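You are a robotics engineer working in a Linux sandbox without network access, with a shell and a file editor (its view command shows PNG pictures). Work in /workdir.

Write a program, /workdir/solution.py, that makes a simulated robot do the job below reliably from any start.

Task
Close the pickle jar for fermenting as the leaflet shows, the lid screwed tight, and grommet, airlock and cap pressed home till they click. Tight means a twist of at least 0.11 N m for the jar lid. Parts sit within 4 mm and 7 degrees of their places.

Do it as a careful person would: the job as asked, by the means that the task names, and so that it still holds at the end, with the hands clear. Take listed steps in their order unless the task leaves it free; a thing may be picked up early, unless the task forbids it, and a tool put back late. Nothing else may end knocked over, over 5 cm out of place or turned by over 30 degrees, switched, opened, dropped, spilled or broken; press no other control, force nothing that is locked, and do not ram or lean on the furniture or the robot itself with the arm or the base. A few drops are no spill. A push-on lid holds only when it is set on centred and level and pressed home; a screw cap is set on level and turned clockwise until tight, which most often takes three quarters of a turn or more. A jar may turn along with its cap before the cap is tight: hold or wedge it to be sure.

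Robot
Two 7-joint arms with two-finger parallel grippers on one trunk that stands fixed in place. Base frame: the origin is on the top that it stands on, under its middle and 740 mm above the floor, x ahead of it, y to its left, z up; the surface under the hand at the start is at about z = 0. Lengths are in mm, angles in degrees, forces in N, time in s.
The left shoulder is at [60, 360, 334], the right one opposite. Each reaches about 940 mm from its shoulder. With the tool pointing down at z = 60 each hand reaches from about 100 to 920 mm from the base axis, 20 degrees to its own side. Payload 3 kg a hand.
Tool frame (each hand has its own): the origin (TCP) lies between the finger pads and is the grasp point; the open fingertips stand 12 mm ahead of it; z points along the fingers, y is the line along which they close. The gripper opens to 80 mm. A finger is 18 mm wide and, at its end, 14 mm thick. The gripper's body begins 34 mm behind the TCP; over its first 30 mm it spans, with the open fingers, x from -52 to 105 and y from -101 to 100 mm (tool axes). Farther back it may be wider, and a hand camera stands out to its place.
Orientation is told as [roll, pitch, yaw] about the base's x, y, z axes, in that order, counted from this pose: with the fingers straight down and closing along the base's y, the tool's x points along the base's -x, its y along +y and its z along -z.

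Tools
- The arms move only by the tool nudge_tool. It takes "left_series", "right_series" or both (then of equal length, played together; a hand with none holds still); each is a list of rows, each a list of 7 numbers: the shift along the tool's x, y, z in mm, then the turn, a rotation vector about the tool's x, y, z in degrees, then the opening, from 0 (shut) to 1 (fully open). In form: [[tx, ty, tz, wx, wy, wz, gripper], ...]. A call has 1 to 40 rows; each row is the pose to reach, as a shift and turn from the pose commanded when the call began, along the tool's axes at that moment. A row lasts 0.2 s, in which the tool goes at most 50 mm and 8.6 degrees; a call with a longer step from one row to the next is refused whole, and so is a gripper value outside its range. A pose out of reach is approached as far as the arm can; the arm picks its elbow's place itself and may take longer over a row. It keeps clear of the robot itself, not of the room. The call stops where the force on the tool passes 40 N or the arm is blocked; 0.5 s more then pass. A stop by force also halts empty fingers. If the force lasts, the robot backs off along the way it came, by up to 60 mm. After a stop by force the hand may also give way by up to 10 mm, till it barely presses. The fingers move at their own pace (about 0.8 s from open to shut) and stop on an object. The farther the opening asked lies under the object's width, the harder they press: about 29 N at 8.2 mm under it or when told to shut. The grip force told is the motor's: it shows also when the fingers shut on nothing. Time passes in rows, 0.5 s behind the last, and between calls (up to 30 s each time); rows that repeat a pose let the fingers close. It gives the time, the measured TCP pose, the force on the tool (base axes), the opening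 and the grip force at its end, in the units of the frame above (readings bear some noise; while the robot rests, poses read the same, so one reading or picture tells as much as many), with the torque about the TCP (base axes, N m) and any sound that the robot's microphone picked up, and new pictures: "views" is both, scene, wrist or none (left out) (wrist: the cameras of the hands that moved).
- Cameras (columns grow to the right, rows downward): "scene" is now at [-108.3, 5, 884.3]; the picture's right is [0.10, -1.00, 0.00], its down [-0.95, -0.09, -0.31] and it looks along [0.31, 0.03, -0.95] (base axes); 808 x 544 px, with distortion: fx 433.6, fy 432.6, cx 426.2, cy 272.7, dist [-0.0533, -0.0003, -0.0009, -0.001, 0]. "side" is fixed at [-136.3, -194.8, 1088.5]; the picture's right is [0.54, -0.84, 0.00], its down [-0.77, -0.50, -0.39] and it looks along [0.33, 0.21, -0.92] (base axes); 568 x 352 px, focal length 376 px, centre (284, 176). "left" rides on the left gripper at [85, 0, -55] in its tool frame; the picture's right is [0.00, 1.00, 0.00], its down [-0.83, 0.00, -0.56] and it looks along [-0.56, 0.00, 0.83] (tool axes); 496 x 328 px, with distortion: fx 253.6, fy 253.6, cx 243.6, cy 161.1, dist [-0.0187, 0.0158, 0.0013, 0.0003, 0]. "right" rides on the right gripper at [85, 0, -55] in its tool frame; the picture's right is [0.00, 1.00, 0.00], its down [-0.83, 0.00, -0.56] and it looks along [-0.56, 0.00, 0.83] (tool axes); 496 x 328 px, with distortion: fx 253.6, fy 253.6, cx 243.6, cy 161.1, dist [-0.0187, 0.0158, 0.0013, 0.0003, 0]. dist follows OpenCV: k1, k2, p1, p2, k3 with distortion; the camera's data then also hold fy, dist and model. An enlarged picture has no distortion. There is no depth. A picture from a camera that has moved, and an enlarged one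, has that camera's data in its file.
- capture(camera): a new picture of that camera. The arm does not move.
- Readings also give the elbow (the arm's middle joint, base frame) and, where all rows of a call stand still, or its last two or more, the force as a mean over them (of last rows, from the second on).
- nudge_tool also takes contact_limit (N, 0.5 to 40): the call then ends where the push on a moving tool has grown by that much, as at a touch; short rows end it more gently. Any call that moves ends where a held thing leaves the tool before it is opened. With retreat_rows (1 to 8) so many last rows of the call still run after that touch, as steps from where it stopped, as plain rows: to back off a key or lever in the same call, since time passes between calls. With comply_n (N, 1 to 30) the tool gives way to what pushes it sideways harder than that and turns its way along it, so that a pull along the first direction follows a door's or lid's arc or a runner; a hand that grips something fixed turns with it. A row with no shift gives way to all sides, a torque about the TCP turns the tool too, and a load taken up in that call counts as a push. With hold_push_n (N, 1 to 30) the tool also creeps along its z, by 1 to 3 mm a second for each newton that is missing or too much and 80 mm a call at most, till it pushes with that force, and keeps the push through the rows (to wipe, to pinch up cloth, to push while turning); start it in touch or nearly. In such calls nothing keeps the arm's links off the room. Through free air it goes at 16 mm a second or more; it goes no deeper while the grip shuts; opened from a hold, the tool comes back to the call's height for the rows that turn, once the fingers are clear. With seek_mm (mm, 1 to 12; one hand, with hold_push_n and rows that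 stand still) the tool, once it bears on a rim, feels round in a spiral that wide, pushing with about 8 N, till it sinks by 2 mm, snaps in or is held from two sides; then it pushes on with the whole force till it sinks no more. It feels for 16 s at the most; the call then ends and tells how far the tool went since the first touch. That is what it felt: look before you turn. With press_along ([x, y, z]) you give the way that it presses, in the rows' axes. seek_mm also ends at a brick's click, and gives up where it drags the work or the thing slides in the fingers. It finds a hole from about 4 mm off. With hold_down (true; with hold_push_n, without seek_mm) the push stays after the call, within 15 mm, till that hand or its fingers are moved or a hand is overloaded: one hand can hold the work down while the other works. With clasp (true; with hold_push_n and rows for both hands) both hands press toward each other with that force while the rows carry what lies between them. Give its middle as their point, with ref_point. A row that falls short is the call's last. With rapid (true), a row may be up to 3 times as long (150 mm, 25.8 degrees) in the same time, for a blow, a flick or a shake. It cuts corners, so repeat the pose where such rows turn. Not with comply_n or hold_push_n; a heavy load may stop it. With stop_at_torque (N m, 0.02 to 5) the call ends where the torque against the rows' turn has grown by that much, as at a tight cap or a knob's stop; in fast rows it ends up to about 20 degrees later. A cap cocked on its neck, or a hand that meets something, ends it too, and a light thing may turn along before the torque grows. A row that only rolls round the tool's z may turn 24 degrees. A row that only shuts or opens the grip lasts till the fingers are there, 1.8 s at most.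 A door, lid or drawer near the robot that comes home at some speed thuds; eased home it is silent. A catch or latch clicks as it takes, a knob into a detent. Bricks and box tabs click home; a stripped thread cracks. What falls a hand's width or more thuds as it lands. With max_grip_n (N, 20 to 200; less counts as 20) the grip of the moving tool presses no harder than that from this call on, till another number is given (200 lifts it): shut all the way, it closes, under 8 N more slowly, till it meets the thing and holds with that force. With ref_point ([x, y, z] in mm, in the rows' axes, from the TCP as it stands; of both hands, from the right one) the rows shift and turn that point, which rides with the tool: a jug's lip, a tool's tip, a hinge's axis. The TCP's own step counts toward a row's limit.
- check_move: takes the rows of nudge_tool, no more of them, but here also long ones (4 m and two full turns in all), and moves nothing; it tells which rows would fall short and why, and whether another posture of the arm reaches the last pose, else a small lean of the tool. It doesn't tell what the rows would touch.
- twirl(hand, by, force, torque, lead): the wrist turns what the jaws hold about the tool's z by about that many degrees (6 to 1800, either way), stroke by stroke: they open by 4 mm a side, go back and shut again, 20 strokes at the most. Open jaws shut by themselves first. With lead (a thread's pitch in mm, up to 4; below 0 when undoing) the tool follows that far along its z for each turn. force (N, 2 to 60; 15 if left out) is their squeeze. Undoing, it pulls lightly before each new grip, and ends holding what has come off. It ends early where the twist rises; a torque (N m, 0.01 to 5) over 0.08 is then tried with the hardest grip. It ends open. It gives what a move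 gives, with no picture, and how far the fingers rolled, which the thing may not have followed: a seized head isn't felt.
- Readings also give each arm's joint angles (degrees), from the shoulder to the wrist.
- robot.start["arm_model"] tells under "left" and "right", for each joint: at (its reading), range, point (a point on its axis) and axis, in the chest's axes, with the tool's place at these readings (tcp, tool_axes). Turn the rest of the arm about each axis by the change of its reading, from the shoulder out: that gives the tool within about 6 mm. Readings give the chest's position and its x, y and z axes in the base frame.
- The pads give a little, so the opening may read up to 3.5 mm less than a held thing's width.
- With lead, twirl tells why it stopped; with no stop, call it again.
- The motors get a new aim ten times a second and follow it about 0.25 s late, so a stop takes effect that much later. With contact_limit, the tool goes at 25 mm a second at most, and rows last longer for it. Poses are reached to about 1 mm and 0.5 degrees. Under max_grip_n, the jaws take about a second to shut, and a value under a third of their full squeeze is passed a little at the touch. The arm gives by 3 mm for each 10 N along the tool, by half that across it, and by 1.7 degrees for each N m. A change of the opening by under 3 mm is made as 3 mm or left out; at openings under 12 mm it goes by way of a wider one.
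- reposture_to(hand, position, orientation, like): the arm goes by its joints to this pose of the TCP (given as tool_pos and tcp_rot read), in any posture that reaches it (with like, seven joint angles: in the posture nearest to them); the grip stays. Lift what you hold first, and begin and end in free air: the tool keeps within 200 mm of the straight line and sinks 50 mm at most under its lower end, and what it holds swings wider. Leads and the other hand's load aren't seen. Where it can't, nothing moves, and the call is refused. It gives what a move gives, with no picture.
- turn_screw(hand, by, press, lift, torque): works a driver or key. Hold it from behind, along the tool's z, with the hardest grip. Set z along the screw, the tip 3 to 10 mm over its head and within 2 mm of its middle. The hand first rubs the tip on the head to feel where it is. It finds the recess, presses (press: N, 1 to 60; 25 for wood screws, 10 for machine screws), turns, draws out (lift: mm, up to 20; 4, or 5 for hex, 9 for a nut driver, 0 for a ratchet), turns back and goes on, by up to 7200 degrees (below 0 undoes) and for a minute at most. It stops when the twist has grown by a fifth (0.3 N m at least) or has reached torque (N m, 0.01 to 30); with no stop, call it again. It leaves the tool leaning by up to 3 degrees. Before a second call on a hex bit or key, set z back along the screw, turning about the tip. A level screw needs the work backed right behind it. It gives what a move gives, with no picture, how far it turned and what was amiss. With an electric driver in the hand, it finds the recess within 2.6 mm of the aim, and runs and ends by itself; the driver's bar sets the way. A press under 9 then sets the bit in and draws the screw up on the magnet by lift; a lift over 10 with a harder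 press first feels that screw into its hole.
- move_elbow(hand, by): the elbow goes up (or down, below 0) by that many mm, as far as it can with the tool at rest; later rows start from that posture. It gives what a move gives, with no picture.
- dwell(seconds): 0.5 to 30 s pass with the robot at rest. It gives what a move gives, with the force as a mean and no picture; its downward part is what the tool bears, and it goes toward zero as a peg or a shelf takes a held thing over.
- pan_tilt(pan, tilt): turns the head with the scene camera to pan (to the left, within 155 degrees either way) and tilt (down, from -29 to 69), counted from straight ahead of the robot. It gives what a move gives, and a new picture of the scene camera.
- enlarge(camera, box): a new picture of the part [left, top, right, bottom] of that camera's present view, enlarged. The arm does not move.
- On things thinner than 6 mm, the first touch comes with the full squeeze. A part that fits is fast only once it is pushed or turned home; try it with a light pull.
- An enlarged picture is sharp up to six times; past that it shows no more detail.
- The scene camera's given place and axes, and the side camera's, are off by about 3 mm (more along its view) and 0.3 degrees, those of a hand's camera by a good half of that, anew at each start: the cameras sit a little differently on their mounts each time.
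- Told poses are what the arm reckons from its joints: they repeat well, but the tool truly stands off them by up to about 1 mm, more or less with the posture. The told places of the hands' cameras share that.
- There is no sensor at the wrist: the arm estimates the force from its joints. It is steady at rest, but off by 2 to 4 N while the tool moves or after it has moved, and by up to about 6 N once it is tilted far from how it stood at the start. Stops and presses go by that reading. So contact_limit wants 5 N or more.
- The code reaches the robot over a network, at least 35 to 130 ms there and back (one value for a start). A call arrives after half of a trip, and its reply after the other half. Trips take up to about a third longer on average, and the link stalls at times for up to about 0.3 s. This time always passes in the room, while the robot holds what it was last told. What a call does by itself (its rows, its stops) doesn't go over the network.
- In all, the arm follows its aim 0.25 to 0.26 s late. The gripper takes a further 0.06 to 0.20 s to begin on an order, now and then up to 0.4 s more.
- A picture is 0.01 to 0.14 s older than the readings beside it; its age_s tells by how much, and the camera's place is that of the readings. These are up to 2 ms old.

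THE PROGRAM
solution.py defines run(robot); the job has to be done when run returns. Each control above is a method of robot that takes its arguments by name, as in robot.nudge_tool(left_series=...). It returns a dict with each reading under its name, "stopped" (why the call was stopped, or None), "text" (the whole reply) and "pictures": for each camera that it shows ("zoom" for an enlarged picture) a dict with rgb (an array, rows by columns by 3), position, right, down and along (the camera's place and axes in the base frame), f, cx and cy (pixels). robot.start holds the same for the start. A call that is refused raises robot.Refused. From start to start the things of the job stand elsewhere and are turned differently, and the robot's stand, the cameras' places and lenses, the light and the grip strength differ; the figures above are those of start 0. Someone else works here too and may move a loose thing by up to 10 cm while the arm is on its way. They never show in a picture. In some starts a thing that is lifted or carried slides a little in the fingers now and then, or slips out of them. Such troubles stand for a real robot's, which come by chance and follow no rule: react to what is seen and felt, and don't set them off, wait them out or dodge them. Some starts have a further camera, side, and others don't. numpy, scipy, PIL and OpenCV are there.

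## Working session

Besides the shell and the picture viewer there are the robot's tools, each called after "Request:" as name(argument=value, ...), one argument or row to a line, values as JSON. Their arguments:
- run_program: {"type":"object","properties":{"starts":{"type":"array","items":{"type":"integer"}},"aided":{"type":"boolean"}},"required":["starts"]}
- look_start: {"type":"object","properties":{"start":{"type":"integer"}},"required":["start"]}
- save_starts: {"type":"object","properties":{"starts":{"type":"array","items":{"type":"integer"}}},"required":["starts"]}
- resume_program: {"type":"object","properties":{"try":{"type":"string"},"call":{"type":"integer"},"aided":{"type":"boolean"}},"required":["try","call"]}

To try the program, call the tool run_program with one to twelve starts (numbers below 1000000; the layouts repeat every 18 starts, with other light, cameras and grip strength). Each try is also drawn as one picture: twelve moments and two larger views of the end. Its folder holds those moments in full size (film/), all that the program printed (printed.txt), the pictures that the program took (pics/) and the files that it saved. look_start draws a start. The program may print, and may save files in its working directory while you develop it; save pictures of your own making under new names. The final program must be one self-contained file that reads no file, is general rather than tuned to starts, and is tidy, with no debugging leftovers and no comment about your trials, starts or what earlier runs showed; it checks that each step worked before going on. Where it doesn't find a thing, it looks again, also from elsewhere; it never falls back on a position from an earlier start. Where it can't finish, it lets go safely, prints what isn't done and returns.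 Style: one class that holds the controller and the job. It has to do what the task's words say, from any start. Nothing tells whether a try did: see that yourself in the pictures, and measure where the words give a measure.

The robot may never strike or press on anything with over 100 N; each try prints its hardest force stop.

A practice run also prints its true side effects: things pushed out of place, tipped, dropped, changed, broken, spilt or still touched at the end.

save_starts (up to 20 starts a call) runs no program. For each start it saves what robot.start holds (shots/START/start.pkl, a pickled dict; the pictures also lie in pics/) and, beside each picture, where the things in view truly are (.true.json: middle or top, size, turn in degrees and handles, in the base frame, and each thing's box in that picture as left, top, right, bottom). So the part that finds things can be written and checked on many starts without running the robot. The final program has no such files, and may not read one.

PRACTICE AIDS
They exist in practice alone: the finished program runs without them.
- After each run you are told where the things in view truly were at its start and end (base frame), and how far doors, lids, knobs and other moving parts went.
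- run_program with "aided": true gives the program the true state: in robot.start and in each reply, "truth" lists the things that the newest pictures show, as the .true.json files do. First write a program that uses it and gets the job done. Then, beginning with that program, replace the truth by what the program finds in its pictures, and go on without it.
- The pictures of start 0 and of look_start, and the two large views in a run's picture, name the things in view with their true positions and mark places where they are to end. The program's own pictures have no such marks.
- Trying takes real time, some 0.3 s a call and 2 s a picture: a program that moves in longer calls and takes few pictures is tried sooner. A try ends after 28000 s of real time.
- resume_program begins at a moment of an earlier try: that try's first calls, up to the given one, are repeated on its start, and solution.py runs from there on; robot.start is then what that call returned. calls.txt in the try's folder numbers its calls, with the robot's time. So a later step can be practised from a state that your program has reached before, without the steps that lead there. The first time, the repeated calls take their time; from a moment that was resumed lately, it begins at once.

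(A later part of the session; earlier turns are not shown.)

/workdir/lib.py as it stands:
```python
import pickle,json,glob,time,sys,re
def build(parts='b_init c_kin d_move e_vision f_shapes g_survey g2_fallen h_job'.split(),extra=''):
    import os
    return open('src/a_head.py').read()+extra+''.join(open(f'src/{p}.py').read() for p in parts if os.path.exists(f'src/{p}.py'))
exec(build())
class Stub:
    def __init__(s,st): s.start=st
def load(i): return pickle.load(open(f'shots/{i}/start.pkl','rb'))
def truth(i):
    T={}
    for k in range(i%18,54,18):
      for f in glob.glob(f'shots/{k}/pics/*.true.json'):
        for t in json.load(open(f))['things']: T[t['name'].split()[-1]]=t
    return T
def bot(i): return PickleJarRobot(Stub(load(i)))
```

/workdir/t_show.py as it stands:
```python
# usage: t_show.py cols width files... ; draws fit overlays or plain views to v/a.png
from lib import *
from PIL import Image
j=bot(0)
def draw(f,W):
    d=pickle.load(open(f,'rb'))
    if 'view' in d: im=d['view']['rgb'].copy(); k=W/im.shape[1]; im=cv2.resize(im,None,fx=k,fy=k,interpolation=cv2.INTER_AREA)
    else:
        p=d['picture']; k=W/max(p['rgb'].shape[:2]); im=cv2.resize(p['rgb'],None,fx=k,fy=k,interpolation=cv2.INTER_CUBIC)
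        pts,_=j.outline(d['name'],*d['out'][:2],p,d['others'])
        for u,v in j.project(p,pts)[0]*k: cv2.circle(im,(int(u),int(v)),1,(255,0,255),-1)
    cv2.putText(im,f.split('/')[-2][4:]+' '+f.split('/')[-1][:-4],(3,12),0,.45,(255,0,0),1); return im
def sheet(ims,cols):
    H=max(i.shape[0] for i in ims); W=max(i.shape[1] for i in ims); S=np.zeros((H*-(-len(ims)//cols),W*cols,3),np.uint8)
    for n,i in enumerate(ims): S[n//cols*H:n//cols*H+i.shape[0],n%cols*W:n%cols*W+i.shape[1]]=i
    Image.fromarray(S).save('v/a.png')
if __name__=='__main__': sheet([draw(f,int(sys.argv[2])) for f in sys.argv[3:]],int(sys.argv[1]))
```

```bash
cd /workdir && cat src/e_vision.py src/f_shapes.py; python3 t_show.py 4 300 runs/021_start52/fit10[56]_*.pkl runs/021_start52/fit11[56]_*.pkl runs/021_start54/fit12[789]_*.pkl runs/021_start55/fit111*.pkl; grep -B3 -A1 "FIT106\|FIT116" runs/021_start52/log.txt | cut -c1-130
```

```text
    # ------------------------------------------------------------------ seeing edges

    @staticmethod
    def project(picture, points):
        """The pixels at which points show in a picture, and their depths."""
        local = (points - picture["position"]) @ np.array([picture["right"], picture["down"], picture["along"]]).T
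        x, y = np.moveaxis(np.clip(local[..., :2] / np.maximum(local[..., 2:], 1), -1.6, 1.6), -1, 0)
        if "dist" in picture:
            k1, k2, p1, p2, k3 = picture["dist"]
            r2 = x * x + y * y
            gain = 1 + r2 * (k1 + r2 * (k2 + r2 * k3))
            x, y = (x * gain + 2 * p1 * x * y + p2 * (r2 + 2 * x * x),
                    y * gain + 2 * p2 * x * y + p1 * (r2 + 2 * y * y))
        pixels = np.stack([picture["f"] * x + picture["cx"], picture.get("fy", picture["f"]) * y + picture["cy"]], -1)
        return pixels, local[..., 2]

    @staticmethod
    def sample(image, pixels):
        """The image's values at these pixels; zero outside it."""
        flat = pixels.reshape(-1, 2).astype(np.float32) - PIXEL_MIDDLE
        padded = np.resize(flat, (-(-len(flat) // 1024), 1024, 2))
        values = cv2.remap(image, padded, None, cv2.INTER_LINEAR).reshape(-1, *image.shape[2:])
        return values[:len(flat)].reshape(pixels.shape[:-1] + image.shape[2:])

    @staticmethod
    def edges(picture, blur):
        """The strength and direction of the colour edges, blurred by so many pixels, as a structure tensor."""
        image = cv2.GaussianBlur(picture["rgb"].astype(np.float32), (0, 0), blur)
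        grey = image.mean(axis=2, keepdims=True)
        level = cv2.GaussianBlur(grey, (0, 0), 5 * blur)[..., None] + 20
        image = np.dstack([grey, 2 * (image - grey)])
        across, down = (cv2.Sobel(image, cv2.CV_32F, *order) * 0.31 * blur / level for order in ((1, 0), (0, 1)))
        return np.dstack([(across * across).sum(2), (across * down).sum(2), (down * down).sum(2)])

    def support(self, picture, edges, points, tangents):
        """How clearly, from 0 to 1, the picture shows an edge along the tangent at each point."""
        pixels = self.project(picture, points)[0]
        u, v = np.moveaxis(self.project(picture, points + 0.1 * tangents)[0] - pixels, -1, 0)
        uu, uv, vv = np.moveaxis(self.sample(edges, pixels), -1, 0)
        across = np.maximum((uu * v * v - 2 * uv * u * v + vv * u * u) / (u * u + v * v + 1e-12), 0)
        strength = np.maximum(np.sqrt(across) - 2 * np.sqrt(np.maximum(uu + vv - across, 0)), 0)
        return strength / (strength + FAINT_EDGE)

    @staticmethod
    def lattice(spans, step):
        """All shifts within these spans, one step apart."""
        lines = [np.arange(-(span // step), span // step + 0.5) * step for span in spans]
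        return np.stack(np.meshgrid(*lines, indexing="ij"), -1).reshape(-1, len(spans))

    def climb(self, rate, best, step, finest):
        """Climbs from the given values to where the rating is highest, in ever smaller steps."""
        moves = self.lattice(np.ones(len(best)), 1)
        for _ in range(40):
            ratings = rate(best + step * moves)
            best = best + step * moves[ratings.argmax()]
            if not moves[ratings.argmax()].any():
                step /= 2
                if step < finest:
                    break
        return best, ratings.max()

    def calibrate(self, hand, picture):
        """Finds a hand camera's true place on its gripper from the dark-to-bright edges of the open fingers."""
        place, axes = self.pose(hand)
        half = round(self.reading[hand + "_width"]) / 2
        line = np.vstack([np.linspace(*edge, 16) for edge in FINGER_EDGES])
        dark, bright = (np.vstack([(line + [0, half + aside, 0]) * [1, side, 1] for side in (-1, 1)])
                        for aside in (-0.4, 0.4))
        grey = cv2.GaussianBlur(picture["rgb"].astype(np.float32).mean(axis=2), (0, 0), 0.8)

        def rate(shifts):
            pad, finger = (self.sample(grey, self.project(picture, place + (points - shifts[:, None]) @ axes.T)[0])
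                           for points in (dark, bright))
            return np.sqrt(np.maximum(finger - pad, 0)).mean(axis=1)

        shifts = self.lattice((7, 7, 7), 0.5)
        shift = self.climb(rate, shifts[rate(shifts).argmax()], 0.25, 0.03)[0]
        self.mounts[hand] = {key: np.asarray(picture[key]) @ axes for key in ("right", "down", "along")}
        self.mounts[hand]["position"] = (picture["position"] - place) @ axes + shift

    def mounted(self, hand, picture):
        """A hand camera's picture with its calibrated place and the fingers that show in it."""
        place, axes = self.pose(hand)
        picture = dict(picture, **{key: axes @ vector for key, vector in self.mounts[hand].items()})
        return dict(picture, position=place + picture["position"], hand=(place, axes, self.reading[hand + "_width"]))

    # ------------------------------------------------------------------ fitting shapes

    @staticmethod
    def extent(name):
        """A thing's radius and height."""
        return max(body[0] for body in SHAPES[name][0]), SHAPES[name][0][-1][2]

    @staticmethod
    def unit(vector):
        return vector / np.maximum(np.linalg.norm(vector, axis=-1, keepdims=True), 1e-9)

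    @staticmethod
    def surface(name, place, axis, margin=0.0):
        """Points all over a thing's mantle."""
        turn = np.radians(np.arange(0, 360, 18))
        rim = np.c_[np.cos(turn), np.sin(turn)] @ np.linalg.svd(axis[None])[2][1:]
        return np.vstack([place + height * axis + (radius + margin) * rim
                          for radius, *ends in SHAPES[name][0] for height in np.linspace(*ends, 4)])

    @staticmethod
    def behind(name, place, axis, points, eye):
        """Which of the points a thing hides from the eye."""
        along, rise = (points - place) @ axis, (eye - points) @ axis + 1e-9
        start = points - place - along[..., None] * axis
        drift = eye - points - rise[..., None] * axis
        nearest = -(start * drift).sum(-1) / ((drift * drift).sum(-1) + 1e-9)
        hidden = np.zeros(along.shape, bool)
        for radius, low, high in SHAPES[name][0]:
            enter, leave = np.clip(np.sort([(low + 0.3 - along) / rise, (high - 0.3 - along) / rise], axis=0), 0, 1)
            passing = start + np.clip(nearest, enter, leave)[..., None] * drift
            hidden |= (leave > enter) & (np.linalg.norm(passing, axis=-1) < radius - 0.3)
        return hidden

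    def behind_fingers(self, picture, points):
        """Which of the points the fingers hide from their hand's camera."""
        place, axes, width = picture["hand"]
        eye, local = (picture["position"] - place) @ axes, (points - place) @ axes
        hidden = np.zeros(points.shape[:-1], bool)
        for box in FINGER_BOXES:
            for side in (-1, 1):
                corners = np.add(box, [0, width / 2, 0]) * [1, side, 1]
                enter, leave = np.sort([(corner - local) / (eye - local + 1e-9) for corner in corners], axis=0)
                hidden |= np.maximum(enter.max(-1), 0) < leave.min(-1)
        return hidden

    def outline(self, name, place, axis, picture, others=()):
        """Points on those edges of a thing that the picture can show, and the edges' directions there."""
        eye = picture["position"]
        aside = self.unit(np.cross(axis, eye - place + 1e-6))
        toward = np.cross(aside, axis)
        bodies, marks = SHAPES[name]
        points, tangents = [], []
        for radius, low, high in bodies:
            lean = min(radius / ((eye - place) @ toward), 1)
            heights = np.arange(low + 1.5, high, 3)[:, None]
            for side in (-1, 1) if lean < 0.9 else ():
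                points.append(place + heights * axis + radius * (lean * toward + side * np.sqrt(1 - lean ** 2) * aside))
                tangents.append(np.tile(axis, (len(heights), 1)))
        for radius, height in [(radius, end) for radius, *ends in bodies for end in ends] + marks:
            turn = np.linspace(0, 2 * np.pi, int(30 + radius), endpoint=False)[:, None]
            points.append(place + height * axis + radius * (np.cos(turn) * toward + np.sin(turn) * aside))
            tangents.append(np.cos(turn) * aside - np.sin(turn) * toward)
        opaque = sum(map(len, points[:-len(marks)] if name == "jar" else points))
        points, tangents = np.vstack(points), np.vstack(tangents)
        pixels = self.project(picture, points)[0]
        seen = ((pixels > 3) & (pixels < np.array(picture["rgb"].shape[1::-1]) - 3)).all(axis=1)
        seen[:opaque] &= ~self.behind(name, place, axis, points[:opaque], eye)
        for solid in others:
            seen &= ~self.behind(*solid, points, eye)
        if "hand" in picture:
            seen &= ~self.behind_fingers(picture, points)
        return points[seen], tangents[seen]

    def fit(self, picture, name, place, axis, freedoms, spans, others=(), trust=0.0):
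        """Fits a thing's outline to the picture's edges; gives its place, its axis and how well it fits.

        Each freedom is a shift and a turn about the thing's middle, of about a millimetre, searched within its span.
        The given pose is kept unless another fits better by about as much as it is trusted.
        """
        freedoms, spans = np.array(freedoms, float), np.array(spans, float)
        half = self.extent(name)[1] / 2
        scale = picture["f"] / self.project(picture, place + half * axis)[1]
        step = max(1 / scale, (np.prod(2 * spans) / 2500) ** (1 / len(spans)))
        moves, moved_so_far, quality = self.lattice(spans, step), 0.0, 0.0
        for blur in (max(0.7 * step * scale, 1.2), 2.0, 1.2):
            points, tangents = self.outline(name, place, axis, picture, others)
            if len(points) < 25:
                return place, axis, 0.0
            edges, middle = self.edges(picture, blur), place + half * axis

            def rate(values):
                shifts = values @ freedoms
                turns = Rotation.from_rotvec(shifts[:, 3:]).as_matrix().transpose(0, 2, 1)
                moved = (points - middle) @ turns + middle + shifts[:, None, :3]
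                far = ((moved_so_far + values) ** 2).sum(axis=1)
                return self.support(picture, edges, moved, tangents @ turns).mean(axis=1) + trust * 4 / (far + 4)

            best, quality = self.climb(rate, moves[rate(moves).argmax()], 0.5 * blur / scale, 0.1 * blur / scale)
            axis = Rotation.from_rotvec((best @ freedoms)[3:]).apply(axis)
            place = middle + (best @ freedoms)[:3] - half * axis
            moves, moved_so_far = self.lattice(np.ones(len(spans)) * 2, 1) * 0.5 * blur / scale, moved_so_far + best
        return place, axis, quality - trust * 4 / (moved_so_far @ moved_so_far + 4)
   plan ('left', 'park', 20.0, 'room', 35, [104.7, -53.0, -45.0, 152.8, 17.1, 60.7, -87.0])
 684.0 nudge l [156.7, 16.4, 319.2] [0.1, -50.3, -150.0] F [-3.7, -1.3, 1.4] Mz 0.21 w 31.3 48.8   
   FIT105 airlock [155.5, 15.6, 255.6] moved [-0.5, -0.3, 0.3] lean 0.2 q 0.36 err [0.6, -0.3, 0.6] tilt 0
   FIT106 lid [156.0, 16.0, 157.0] moved [0.0, 0.0, 0.0] lean 0.0 q 0.00 err [3.0, 1.0, 0.0] tilt 0
!! insert RuntimeError('the lid does not stand where it was seen')
--
   plan ('left', 'park', 20.0, 'room', 57, [74.7, -2.0, -0.1, 111.8, -0.4, 120.3, -180.4])
 714.1 nudge l [156.4, 15.4, 319.1] [-0.2, -50.3, 104.9] F [-0.9, -3.3, 0.7] Mz -0.18 w 31.3 48.7   
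   FIT115 airlock [156.2, 16.8, 255.5] moved [-0.0, 0.0, -0.1] lean 0.2 q 0.20 err [0.1, -0.1, 0.5] tilt 1
   FIT116 lid [156.0, 16.0, 157.0] moved [0.0, 0.0, 0.0] lean 0.0 q 0.00 err [3.0, 1.0, 0.0] tilt 0
!! insert RuntimeError('the lid does not stand where it was seen')
```

View /workdir/v/a.png

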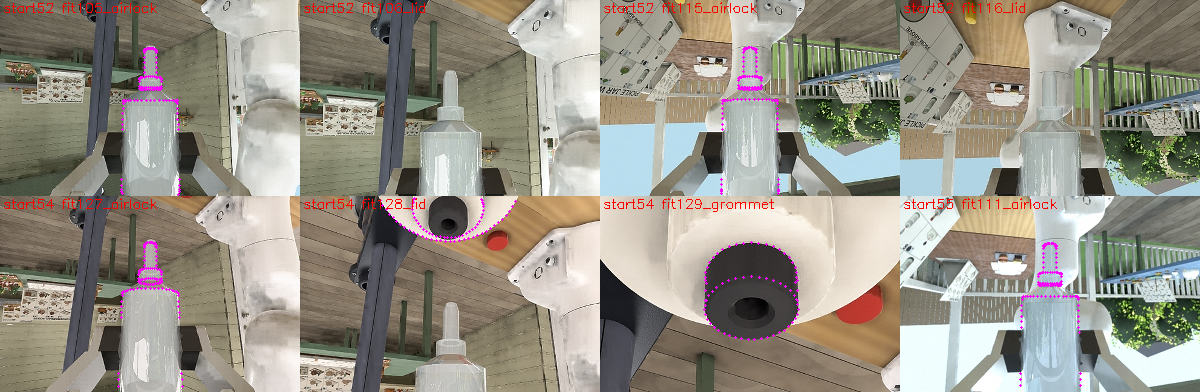

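```bash
cd /workdir && tail -22 runs/021_start55/log.txt | cut -c1-230; echo; grep -n -B12 -A3 "passed its limit" runs/021_start62/log.txt | cut -c1-200 | head -36; grep -B8 -A2 "held thing left" runs/021_start62/log.txt | cut -c1-170 | grep -v "^!!\|^=="
```

```text
 879.3 nudge l [383.1, -84.7, 74.5] [-0.6, 49.7, -44.4] F [0.2, -0.3, 1.6] Mz 0.06 w 32.0 34.0   
 881.9 nudge l [381.8, -86.7, 399.9] [0.4, 50.1, -43.6] F [-0.7, 0.3, 1.0] Mz -0.03 w 32.0 33.6   
   REFUSED reposture_to it found no way there; nothing moved
 886.8 repos l [264.2, 679.7, 400.1] [-0.1, -41.5, 120.1] F [0.0, -0.3, 0.6] Mz 0.07 w 32.0 33.7   
   plan ('left', 'park', 20.0, 'room', 24, [-88.4, -52.5, 40.4, 154.1, -7.4, 50.9, 68.3])
 888.2 nudge l [263.8, 679.8, 319.7] [0.1, -41.2, 120.0] F [0.1, -2.4, 3.7] Mz -0.11 w 32.0 33.9   
   FIT135 airlock [260.1, 686.0, 256.6] moved [-3.6, 6.2, 1.5] lean 6.4 q 0.29 err [-0.6, 1.1, 0.3] tilt 2
   FIT136 lid [259.8, 683.7, 157.0] moved [-4.2, 3.7, 0.0] lean 0.0 q 0.22 err [94.8, 628.7, 0.0] tilt 0
!! insert RuntimeError('the lid does not stand where it was seen')
!! mount RuntimeError('the lid does not stand where it was seen')
== recover airlock
 889.9 nudge l [264.9, 679.4, 400.6] [0.0, -41.5, 120.0] F [0.7, -0.6, 2.5] Mz -0.09 w 32.0 33.8   
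== set_down
!! set_down RuntimeError('there is no free spot for the airlock')
!! recover RuntimeError('there is no free spot for the airlock')
== retire
== set_down
!! set_down RuntimeError('there is no free spot for the airlock')
 909.5 nudge l [264.7, 679.6, 64.4] [-0.1, -41.5, 120.1] F [-0.2, -1.5, 3.3] Mz -0.13 w 32.0 33.7  {'contact_limit': 6.0} [": the force on the tool changed by as much as was asked; the commanded pose now lies on the row's line, as
 910.5 nudge l [264.8, 679.1, 64.4] [-0.1, -41.5, 120.1] F [-0.8, -0.2, 2.9] Mz -0.11 w 41.9 0.0  {'max_grip_n': 200} 
 912.1 nudge l [264.5, 679.6, 109.0] [-0.1, -41.5, 120.0] F [0.1, -1.4, 3.3] Mz -0.02 w 41.9 0.1   
 914.9 nudge l [264.7, 679.4, 400.4] [-0.1, -41.5, 120.0] F [-1.9, -2.3, 0.8] Mz -0.15 w 41.9 0.0   

367-   search lid 7 [408.0, 224.0, 157.0] 0.70 err [2.0, 0.0, 0.0] tilt 0
368-   search cap 7 [340.0, 570.0, 0.0] 0.74 err [-2.0, 2.0, -0.5] tilt 0
369-   search bell 7 [452.5, -107.5, 0.0] 0.60 err [0.5, 1.5, -0.5] tilt 0
370-   search airlock 7 [242.5, 390.0, 8.0] 0.56 err [0.5, 4.0, 0.0] tilt 0
371-   search grommet 7 [-105.0, -12.5, 19.0] 0.31 err [-365.0, 211.5, 757.5] tilt 90
372-   search grommet 7 [-97.5, -17.5, 19.0] 0.31 err [-357.5, 206.5, 757.5] tilt 90
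373-   search grommet 7 [-90.0, -22.5, 19.0] 0.31 err [-350.0, 201.5, 757.5] tilt 90
374-   search grommet 7 [-70.0, -35.0, 19.0] 0.29 err [-330.0, 189.0, 757.5] tilt 90
375- 568.2 repos l [382.8, 477.5, 762.9] [0.0, -0.1, 20.0] F [1.5, -1.8, -0.1] Mz 0.05 w 10.0 0.1   
376- 574.6 repos r [-90.4, -161.9, 399.9] [0.1, -5.2, 90.0] F [1.8, -0.7, 1.5] Mz -0.09 w 78.8 0.0   
377-   plan ('right', 'park', 20.0, 'room', 8, [-18.2, 67.9, 159.0, 156.4, -23.9, 87.9, 63.7])
378- 575.5 nudge r [-90.3, -161.9, 399.8] [0.1, -5.1, 90.0] F [1.6, -0.6, 1.2] Mz -0.11 w 78.8 0.0  {'max_grip_n': 200} 
379: 577.9 nudge r [-90.7, -81.0, 202.6] [0.3, -4.5, 90.3] F [0.4, -0.4, 2.7] Mz 0.01 w 78.8 0.0 [-12, 50, 121, 167, -56, 55, 68]  [': the force on the tool passed its limit at 40 N (the readings are 
380:!! recover RuntimeError('the right hand does not get where it should (stopped in row 10 (right hand): the force on the tool passed its limit at 40 N (the readings are from after the stop); the com
381-== recover grommet
382- 579.8 nudge r [-92.0, -162.3, 398.8] [-0.4, -4.9, 89.6] F [-0.8, 2.7, 1.2] Mz -0.05 w 78.8 0.0   
383-== survey
--
402-   search lid 10 [408.0, 224.0, 157.0] 0.70 err [2.0, 0.0, 0.0] tilt 0
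403-   search cap 10 [340.0, 570.0, 0.0] 0.74 err [-2.0, 2.0, -0.5] tilt 0
404-   search bell 10 [450.0, -107.5, 0.0] 0.61 err [-2.0, 1.5, -0.5] tilt 0
405-   search airlock 10 [242.5, 390.0, 8.0] 0.59 err [0.5, 4.0, 0.0] tilt 0
406-   search grommet 10 [-105.0, 25.0, 19.0] 0.28 err [-365.0, 249.0, 757.5] tilt 90
407-   search grommet 10 [-97.5, 30.0, 19.0] 0.30 err [-357.5, 254.0, 757.5] tilt 90
408-   search grommet 10 [-90.0, 35.0, 19.0] 0.30 err [-350.0, 259.0, 757.5] tilt 90
409-   search grommet 10 [-72.5, 45.0, 19.0] 0.28 err [-332.5, 269.0, 757.5] tilt 90
410- 626.0 repos r [383.3, -477.7, 762.7] [0.0, 0.2, -20.0] F [2.6, -1.4, -0.1] Mz -0.03 w 78.8 0.1   
411- 631.3 repos l [-89.9, 173.9, 400.1] [0.2, -5.1, -89.8] F [0.9, -1.6, -0.2] Mz -0.04 w 10.0 0.0   
412-   plan ('left', 'park', 20.0, 'room', 6, [-17.6, 69.7, 160.4, 157.3, -22.9, 89.1, 64.9])
413- 632.7 nudge l [-89.8, 173.8, 400.0] [0.1, -5.0, -89.8] F [0.9, -1.4, 0.1] Mz -0.03 w 80.0 0.0  {'max_grip_n': 200} 
414: 635.1 nudge l [-90.6, 93.1, 202.8] [-0.4, -4.4, -90.2] F [0.0, -1.0, 0.5] Mz 0.04 w 80.0 0.1 [-13, 52, 122, 169, -56, 57, 69]  [': the force on the tool passed its limit at 40 N (the readings are
415:!! recover RuntimeError('the left hand does not get where it should (stopped in row 10 (left hand): the force on the tool passed its limit at 40 N (the readings are from after the stop); the comma
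416-== recover grommet
417- 637.1 nudge l [-90.4, 174.5, 399.3] [0.3, -5.0, -90.2] F [0.0, -0.5, -1.0] Mz -0.04 w 80.0 0.1   
418-== survey
--
   FIT014 press [315.3, 71.6, 26.5] moved [-0.3, -0.1, 0.1] lean 0.5 q 0.60 err [0.4, -0.5, 0.5] tilt 0
  96.2 nudge l [323.0, 71.9, 103.4] [0.1, -15.1, -170.4] F [0.5, -0.1, -1.9] Mz 0.0 w 12.2 40.9   
  98.6 nudge l [432.9, 73.3, 400.6] [0.2, -14.8, -169.8] F [-0.7, -0.9, -1.4] Mz -0.09 w 12.2 41.2   
   REFUSED reposture_to it found no way there; nothing moved
 103.9 repos l [359.6, -40.1, 399.6] [0.0, -14.7, -165.3] F [1.2, -0.7, 0.7] Mz 0.06 w 12.2 41.1   
   plan ('left', 'park', 20.0, 'room', 37, [2.2, -9.5, 43.2, 115.3, 19.3, 79.8, -125.2])
   search airlock 1 [132.5, 285.0, 8.0] 0.38 err [-109.5, -101.0, 0.0] tilt 0
 106.4 nudge l [361.2, -39.8, 149.3] [0.0, -14.7, -164.8] F [-0.8, -0.8, -1.0] Mz 0.14 w 0.0 31.7 [9, 16, 40, 133, 5, 42, -120]  ['heard: thud', ': the held thing left th
 107.4 nudge l [361.3, -40.0, 149.1] [0.0, -14.7, -164.8] F [-0.4, -1.4, -0.7] Mz 0.03 w 10.0 0.1  {'max_grip_n': 200} 
--
 533.2 nudge l [454.6, -8.2, 42.8] [-0.3, 40.3, 45.7] F [1.9, -1.5, -2.7] Mz -0.33 w 15.4 17.3   
   FIT081 grommet [445.1, -18.0, 38.0] moved [0.0, 0.0, 0.6] lean 89.4 q 0.35 err [-0.3, -0.2, 2.0] tilt 90
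 537.2 nudge l [470.7, 8.6, 79.3] [0.2, 39.9, 46.2] F [-0.3, -0.2, -1.6] Mz -0.07 w 15.4 16.5   
 539.7 nudge l [469.9, 7.9, 400.1] [0.3, 39.9, 46.1] F [-1.4, 0.1, -2.3] Mz -0.05 w 15.4 17.7   
   REFUSED reposture_to it found no way there; nothing moved
   REFUSED reposture_to it found no way there; nothing moved
   REFUSED reposture_to it found no way there; nothing moved
 541.5 repos l [468.8, 35.2, 402.9] [-0.4, 33.5, 28.2] F [-0.8, 0.5, 0.5] Mz 0.07 w 0.0 3.7 [18, 4, 10, 104, 27, 92, 52]  ['heard: thud, thud', ': the held thing left the
 542.5 nudge l [468.7, 35.2, 402.9] [-0.4, 33.5, 28.2] F [-0.9, 0.4, 0.5] Mz 0.07 w 10.0 0.1  {'max_grip_n': 200} ['heard: thud']
```

View /workdir/runs/021_start62/film.png

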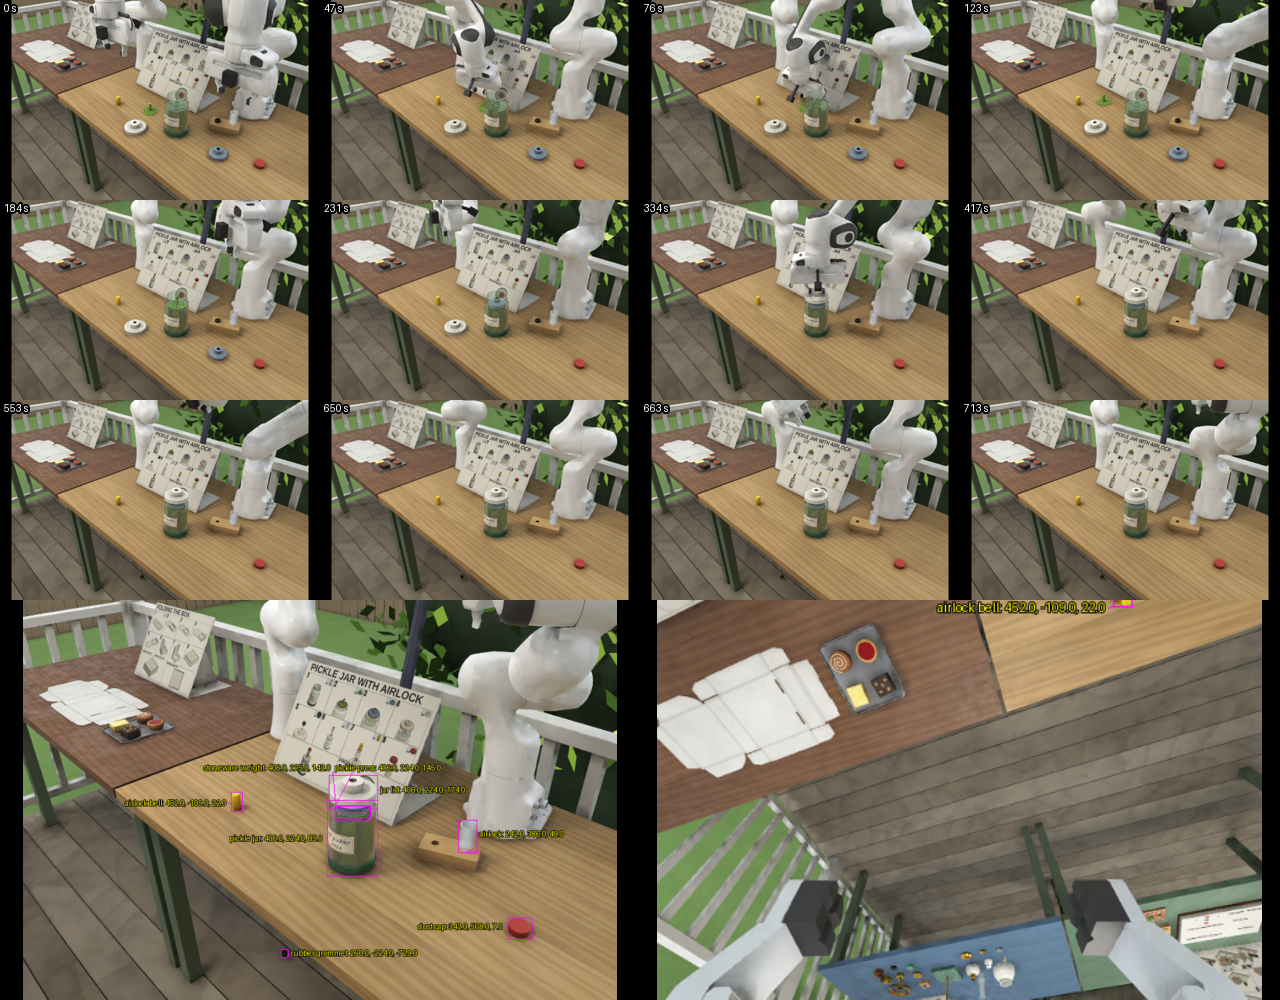

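```bash
cd /workdir && echo 61; grep -B16 -A3 "passed its limit" runs/021_start61/log.txt | cut -c1-175 | head -24;  grep -B14 "!! pick_up" runs/021_start61/log.txt | cut -c1-175 | head -18; echo 56; grep -B16 -m1 "!! pick_up" runs/021_start56/log.txt | cut -c1-175; echo 58; grep -B5 -m1 "!! pick_up" runs/021_start58/log.txt | cut -c1-175
```

```text
61
   FIT068 lid [229.5, 39.6, 157.0] moved [-2.5, -0.4, 0.0] lean 0.0 q 0.60 err [-0.5, 0.6, 0.0] tilt 0
 413.9 nudge r [230.3, 39.5, 244.1] [0.0, 0.1, -45.2] F [-0.1, -1.2, 0.3] Mz 0.08 w 15.1 18.5  {'contact_limit': 8} 
   FIT069 lid [229.5, 39.7, 157.0] moved [-0.0, 0.1, 0.0] lean 0.0 q 0.54 err [-0.5, 0.7, 0.0] tilt 0
 416.3 nudge r [230.1, 39.2, 227.5] [-0.1, 0.0, -45.2] F [0.5, -0.9, 0.7] Mz 0.05 w 21.1 22.2  {'contact_limit': 8} 
   FIT070 lid [229.2, 39.7, 157.0] moved [-0.2, 0.1, 0.0] lean 0.0 q 0.50 err [-0.8, 0.7, 0.0] tilt 0
   FIT071 grommet [229.6, 39.6, 205.2] moved [0.0, 0.0, 0.2] lean 0.1 q 0.47 err [-0.4, -0.4, -0.3] tilt 1
 417.8 nudge r [229.0, 39.5, 216.9] [0.3, -0.3, -45.2] F [-0.3, -1.6, -0.8] Mz 0.0 w 21.6 20.0  {'contact_limit': 8} 
 418.6 nudge r [230.3, 39.3, 216.9] [-0.1, 0.1, -45.2] F [-0.1, -0.6, 1.9] Mz -0.02 w 21.6 19.8  {'contact_limit': 8} 
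 419.4 nudge r [230.2, 39.7, 215.8] [-0.1, 0.1, -45.2] F [-0.4, -1.5, 0.7] Mz 0.22 w 21.6 19.7  {'contact_limit': 8} 
 420.2 nudge r [229.2, 38.6, 216.8] [-0.1, 0.1, -45.2] F [-1.7, -3.0, 0.4] Mz 0.13 w 21.6 20.4  {'contact_limit': 8} 
 422.0 nudge r [230.4, 39.1, 211.6] [-0.1, 0.1, -45.2] F [-0.3, -0.2, 1.5] Mz -0.09 w 21.6 20.1  {'contact_limit': 6.0} [": the force on the tool changed by as much as was ask
 423.2 nudge r [230.3, 39.1, 211.3] [0.0, 0.0, -45.2] F [2.7, -1.0, 4.2] Mz -0.1 w 21.6 19.5   
 424.4 nudge r [230.2, 38.5, 207.0] [0.0, 0.0, -45.3] F [1.3, -2.4, 2.6] Mz -0.06 w 21.6 20.3   
 425.6 nudge r [230.3, 38.5, 205.7] [0.2, -0.1, -45.4] F [0.9, -3.4, 4.5] Mz 0.07 w 21.6 19.8   
 426.8 nudge r [230.4, 38.8, 205.6] [0.3, 0.0, -45.3] F [-0.1, -5.6, 10.4] Mz 0.07 w 21.6 19.8   
 428.0 nudge r [230.5, 38.9, 205.4] [0.2, 0.0, -45.3] F [-1.3, -8.3, 16.2] Mz 0.08 w 21.6 20.9   
 429.5 nudge r [230.0, 39.0, 203.7] [0.0, 0.0, -45.3] F [-1.9, -1.1, -0.2] Mz -0.05 w 21.6 20.0 [27, -10, 41, 148, 10, 39, 105]  [': the force on the tool passed its limit at 
 430.6 nudge r [230.2, 39.3, 203.4] [0.0, 0.0, -45.3] F [-3.2, -4.6, 9.2] Mz -0.07 w 21.6 19.8   
 431.8 nudge r [230.2, 39.4, 203.4] [0.0, 0.0, -45.3] F [-4.1, -6.5, 14.4] Mz -0.05 w 21.6 20.2   
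 433.1 nudge r [230.3, 39.4, 203.4] [0.0, 0.0, -45.3] F [-5.2, -8.5, 19.7] Mz -0.07 w 21.6 19.4   
   FIT132 bell [137.7, 249.6, -1.5] moved [0.3, -0.2, 0.0] lean 0.0 q 0.50 err [-0.3, 1.6, -2.0] tilt 0
 783.2 nudge r [138.4, 245.7, 70.1] [0.2, -31.9, 99.5] F [-0.5, -1.3, 3.3] Mz -0.1 w 41.6 0.0   
   FIT133 bell [136.8, 253.3, -1.5] moved [-0.9, 3.7, 0.0] lean 0.0 q 0.34 err [-1.2, 5.3, -2.0] tilt 0
 784.4 nudge r [141.9, 227.5, 109.0] [0.1, -32.0, 100.0] F [-2.2, -1.0, 2.8] Mz -0.33 w 41.6 0.1   
 788.8 nudge r [140.3, 227.7, 401.3] [0.1, -31.9, 100.0] F [-0.4, 0.2, -0.6] Mz -0.1 w 41.6 0.0   
 789.6 repos r [141.3, 226.9, 400.5] [0.1, -32.0, 100.1] F [-1.2, -0.4, 1.1] Mz -0.19 w 41.6 0.1   
   plan ('right', 'park', 110.0, 'room', 23, [61.7, -7.8, 19.0, 127.3, 24.1, 31.6, -36.3])
 790.5 nudge r [141.2, 227.0, 400.4] [0.1, -31.9, 100.1] F [-1.2, -0.3, 1.0] Mz -0.18 w 41.6 0.1  {'max_grip_n': 200} 
 793.4 nudge r [142.8, 228.4, 109.2] [0.1, -32.0, 100.1] F [-0.4, 0.5, 3.8] Mz -0.25 w 41.6 0.0   
   FIT137 bell [138.0, 249.6, -1.5] moved [0.3, -0.0, 0.0] lean 0.0 q 0.50 err [0.0, 1.6, -2.0] tilt 0
 794.8 nudge r [138.1, 245.8, 69.9] [0.1, -32.0, 99.6] F [-1.8, -1.8, 1.2] Mz -0.2 w 41.6 0.1   
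 795.6 nudge r [138.9, 245.6, 70.3] [-0.5, -31.9, 100.4] F [-1.3, -1.7, 0.6] Mz -0.13 w 41.6 0.1   
   FIT138 bell [136.8, 254.7, -1.5] moved [-1.2, 5.1, 0.0] lean 0.0 q 0.34 err [-1.2, 6.7, -2.0] tilt 0
 796.8 nudge r [141.0, 226.9, 109.6] [0.0, -32.2, 100.0] F [-0.5, -1.3, 1.5] Mz -0.05 w 41.6 0.0   
!! pick_up RuntimeError('the bell does not stand where it was seen')
56
== mount lid
== pick_up lid
 141.7 nudge l [174.3, 54.5, 254.2] [-0.3, 0.2, -105.2] F [-1.7, -0.5, 2.3] Mz -0.19 w 35.3 0.0   
 143.3 nudge l [172.7, 55.0, 399.1] [0.1, 0.6, -105.2] F [-1.2, -0.8, 2.8] Mz -0.17 w 35.3 0.1   
 148.6 repos l [281.0, 624.1, 763.3] [-0.2, 0.0, 50.1] F [-0.9, -0.3, 1.2] Mz -0.12 w 35.3 0.0   
 154.6 repos r [30.0, 127.3, 400.1] [0.0, -15.0, -130.0] F [2.7, -0.9, -2.6] Mz 0.03 w 23.2 0.0   
   plan ('right', 'park', 50.0, 'room', 4, [-8.3, 24.2, 108.3, 113.3, -11.0, 84.3, -124.5])
 156.0 nudge r [30.1, 127.2, 399.9] [0.0, -15.0, -130.1] F [2.7, -0.8, -2.6] Mz 0.03 w 64.2 0.0  {'max_grip_n': 200} 
 159.0 nudge r [29.5, 126.2, 101.1] [0.1, -15.1, -130.1] F [1.0, 0.2, -4.1] Mz 0.24 w 64.2 0.1   
   FIT031 lid [24.6, 122.5, 0.0] moved [0.6, 2.5, 0.0] lean 0.0 q 0.58 err [0.6, 0.5, 0.0] tilt 0
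 160.6 nudge r [24.9, 122.9, 59.8] [0.0, -15.0, -130.0] F [1.2, 0.1, -3.1] Mz 0.24 w 64.2 0.1   
 161.4 nudge r [25.0, 122.9, 59.7] [0.0, -15.0, -130.1] F [1.0, -0.1, -3.6] Mz 0.21 w 64.2 0.1   
 162.3 nudge r [24.0, 122.6, 58.5] [0.0, -15.0, -129.5] F [0.5, -1.3, -2.8] Mz 0.27 w 64.2 0.1   
   FIT032 lid [31.3, 123.0, 0.0] moved [6.7, 0.5, 0.0] lean 0.0 q 0.07 err [-39.7, -50.0, 0.0] tilt 0
 163.5 nudge r [30.0, 126.6, 102.0] [0.0, -14.9, -130.1] F [0.3, -1.4, -2.8] Mz 0.07 w 64.2 0.0   
   search lid 1 [63.6, 165.5, 0.0] 0.38 err [-7.4, -7.5, 0.0] tilt 0
!! pick_up RuntimeError('the lid does not stand where it was seen')
58
 616.1 nudge r [450.6, -603.6, 43.0] [-0.5, 49.9, -144.9] F [-1.3, -2.0, 2.9] Mz 0.13 w 51.9 0.1   
   FIT101 airlock [502.6, -566.3, 16.0] moved [0.1, 0.2, 0.0] lean 89.1 q 0.40 err [-0.7, -1.2, 0.6] tilt 90
 618.2 nudge r [450.5, -603.3, 17.0] [0.1, 50.0, -144.4] F [-0.5, 1.3, 3.7] Mz 0.11 w 51.9 0.0  {'contact_limit': 8} 
 619.8 nudge r [450.5, -603.4, 17.1] [0.1, 50.0, -144.4] F [-0.5, 1.3, 3.8] Mz 0.13 w 31.9 36.7  {'max_grip_n': 200} 
 621.9 nudge r [451.5, -604.7, 45.9] [0.3, 50.1, -144.3] F [-0.7, -1.0, 5.5] Mz 0.06 w 0.0 27.7 [-52, 25, 8, 138, 84, 46, 22]  [': the held thing left the tool; the commanded 
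!! pick_up RuntimeError('the right hand does not get where it should (stopped in row 5 (right hand): the held thing left the tool; the commanded pose is now the measured one)'
```

```bash
cd /workdir && python3 t_show.py 4 300 runs/021_start61/fit13[2378]_*.pkl $(ls runs/019_start19/fit08[89]_bell.pkl runs/019_start20/fit0{79,80}_bell.pkl)
```

```text
(no output)
```

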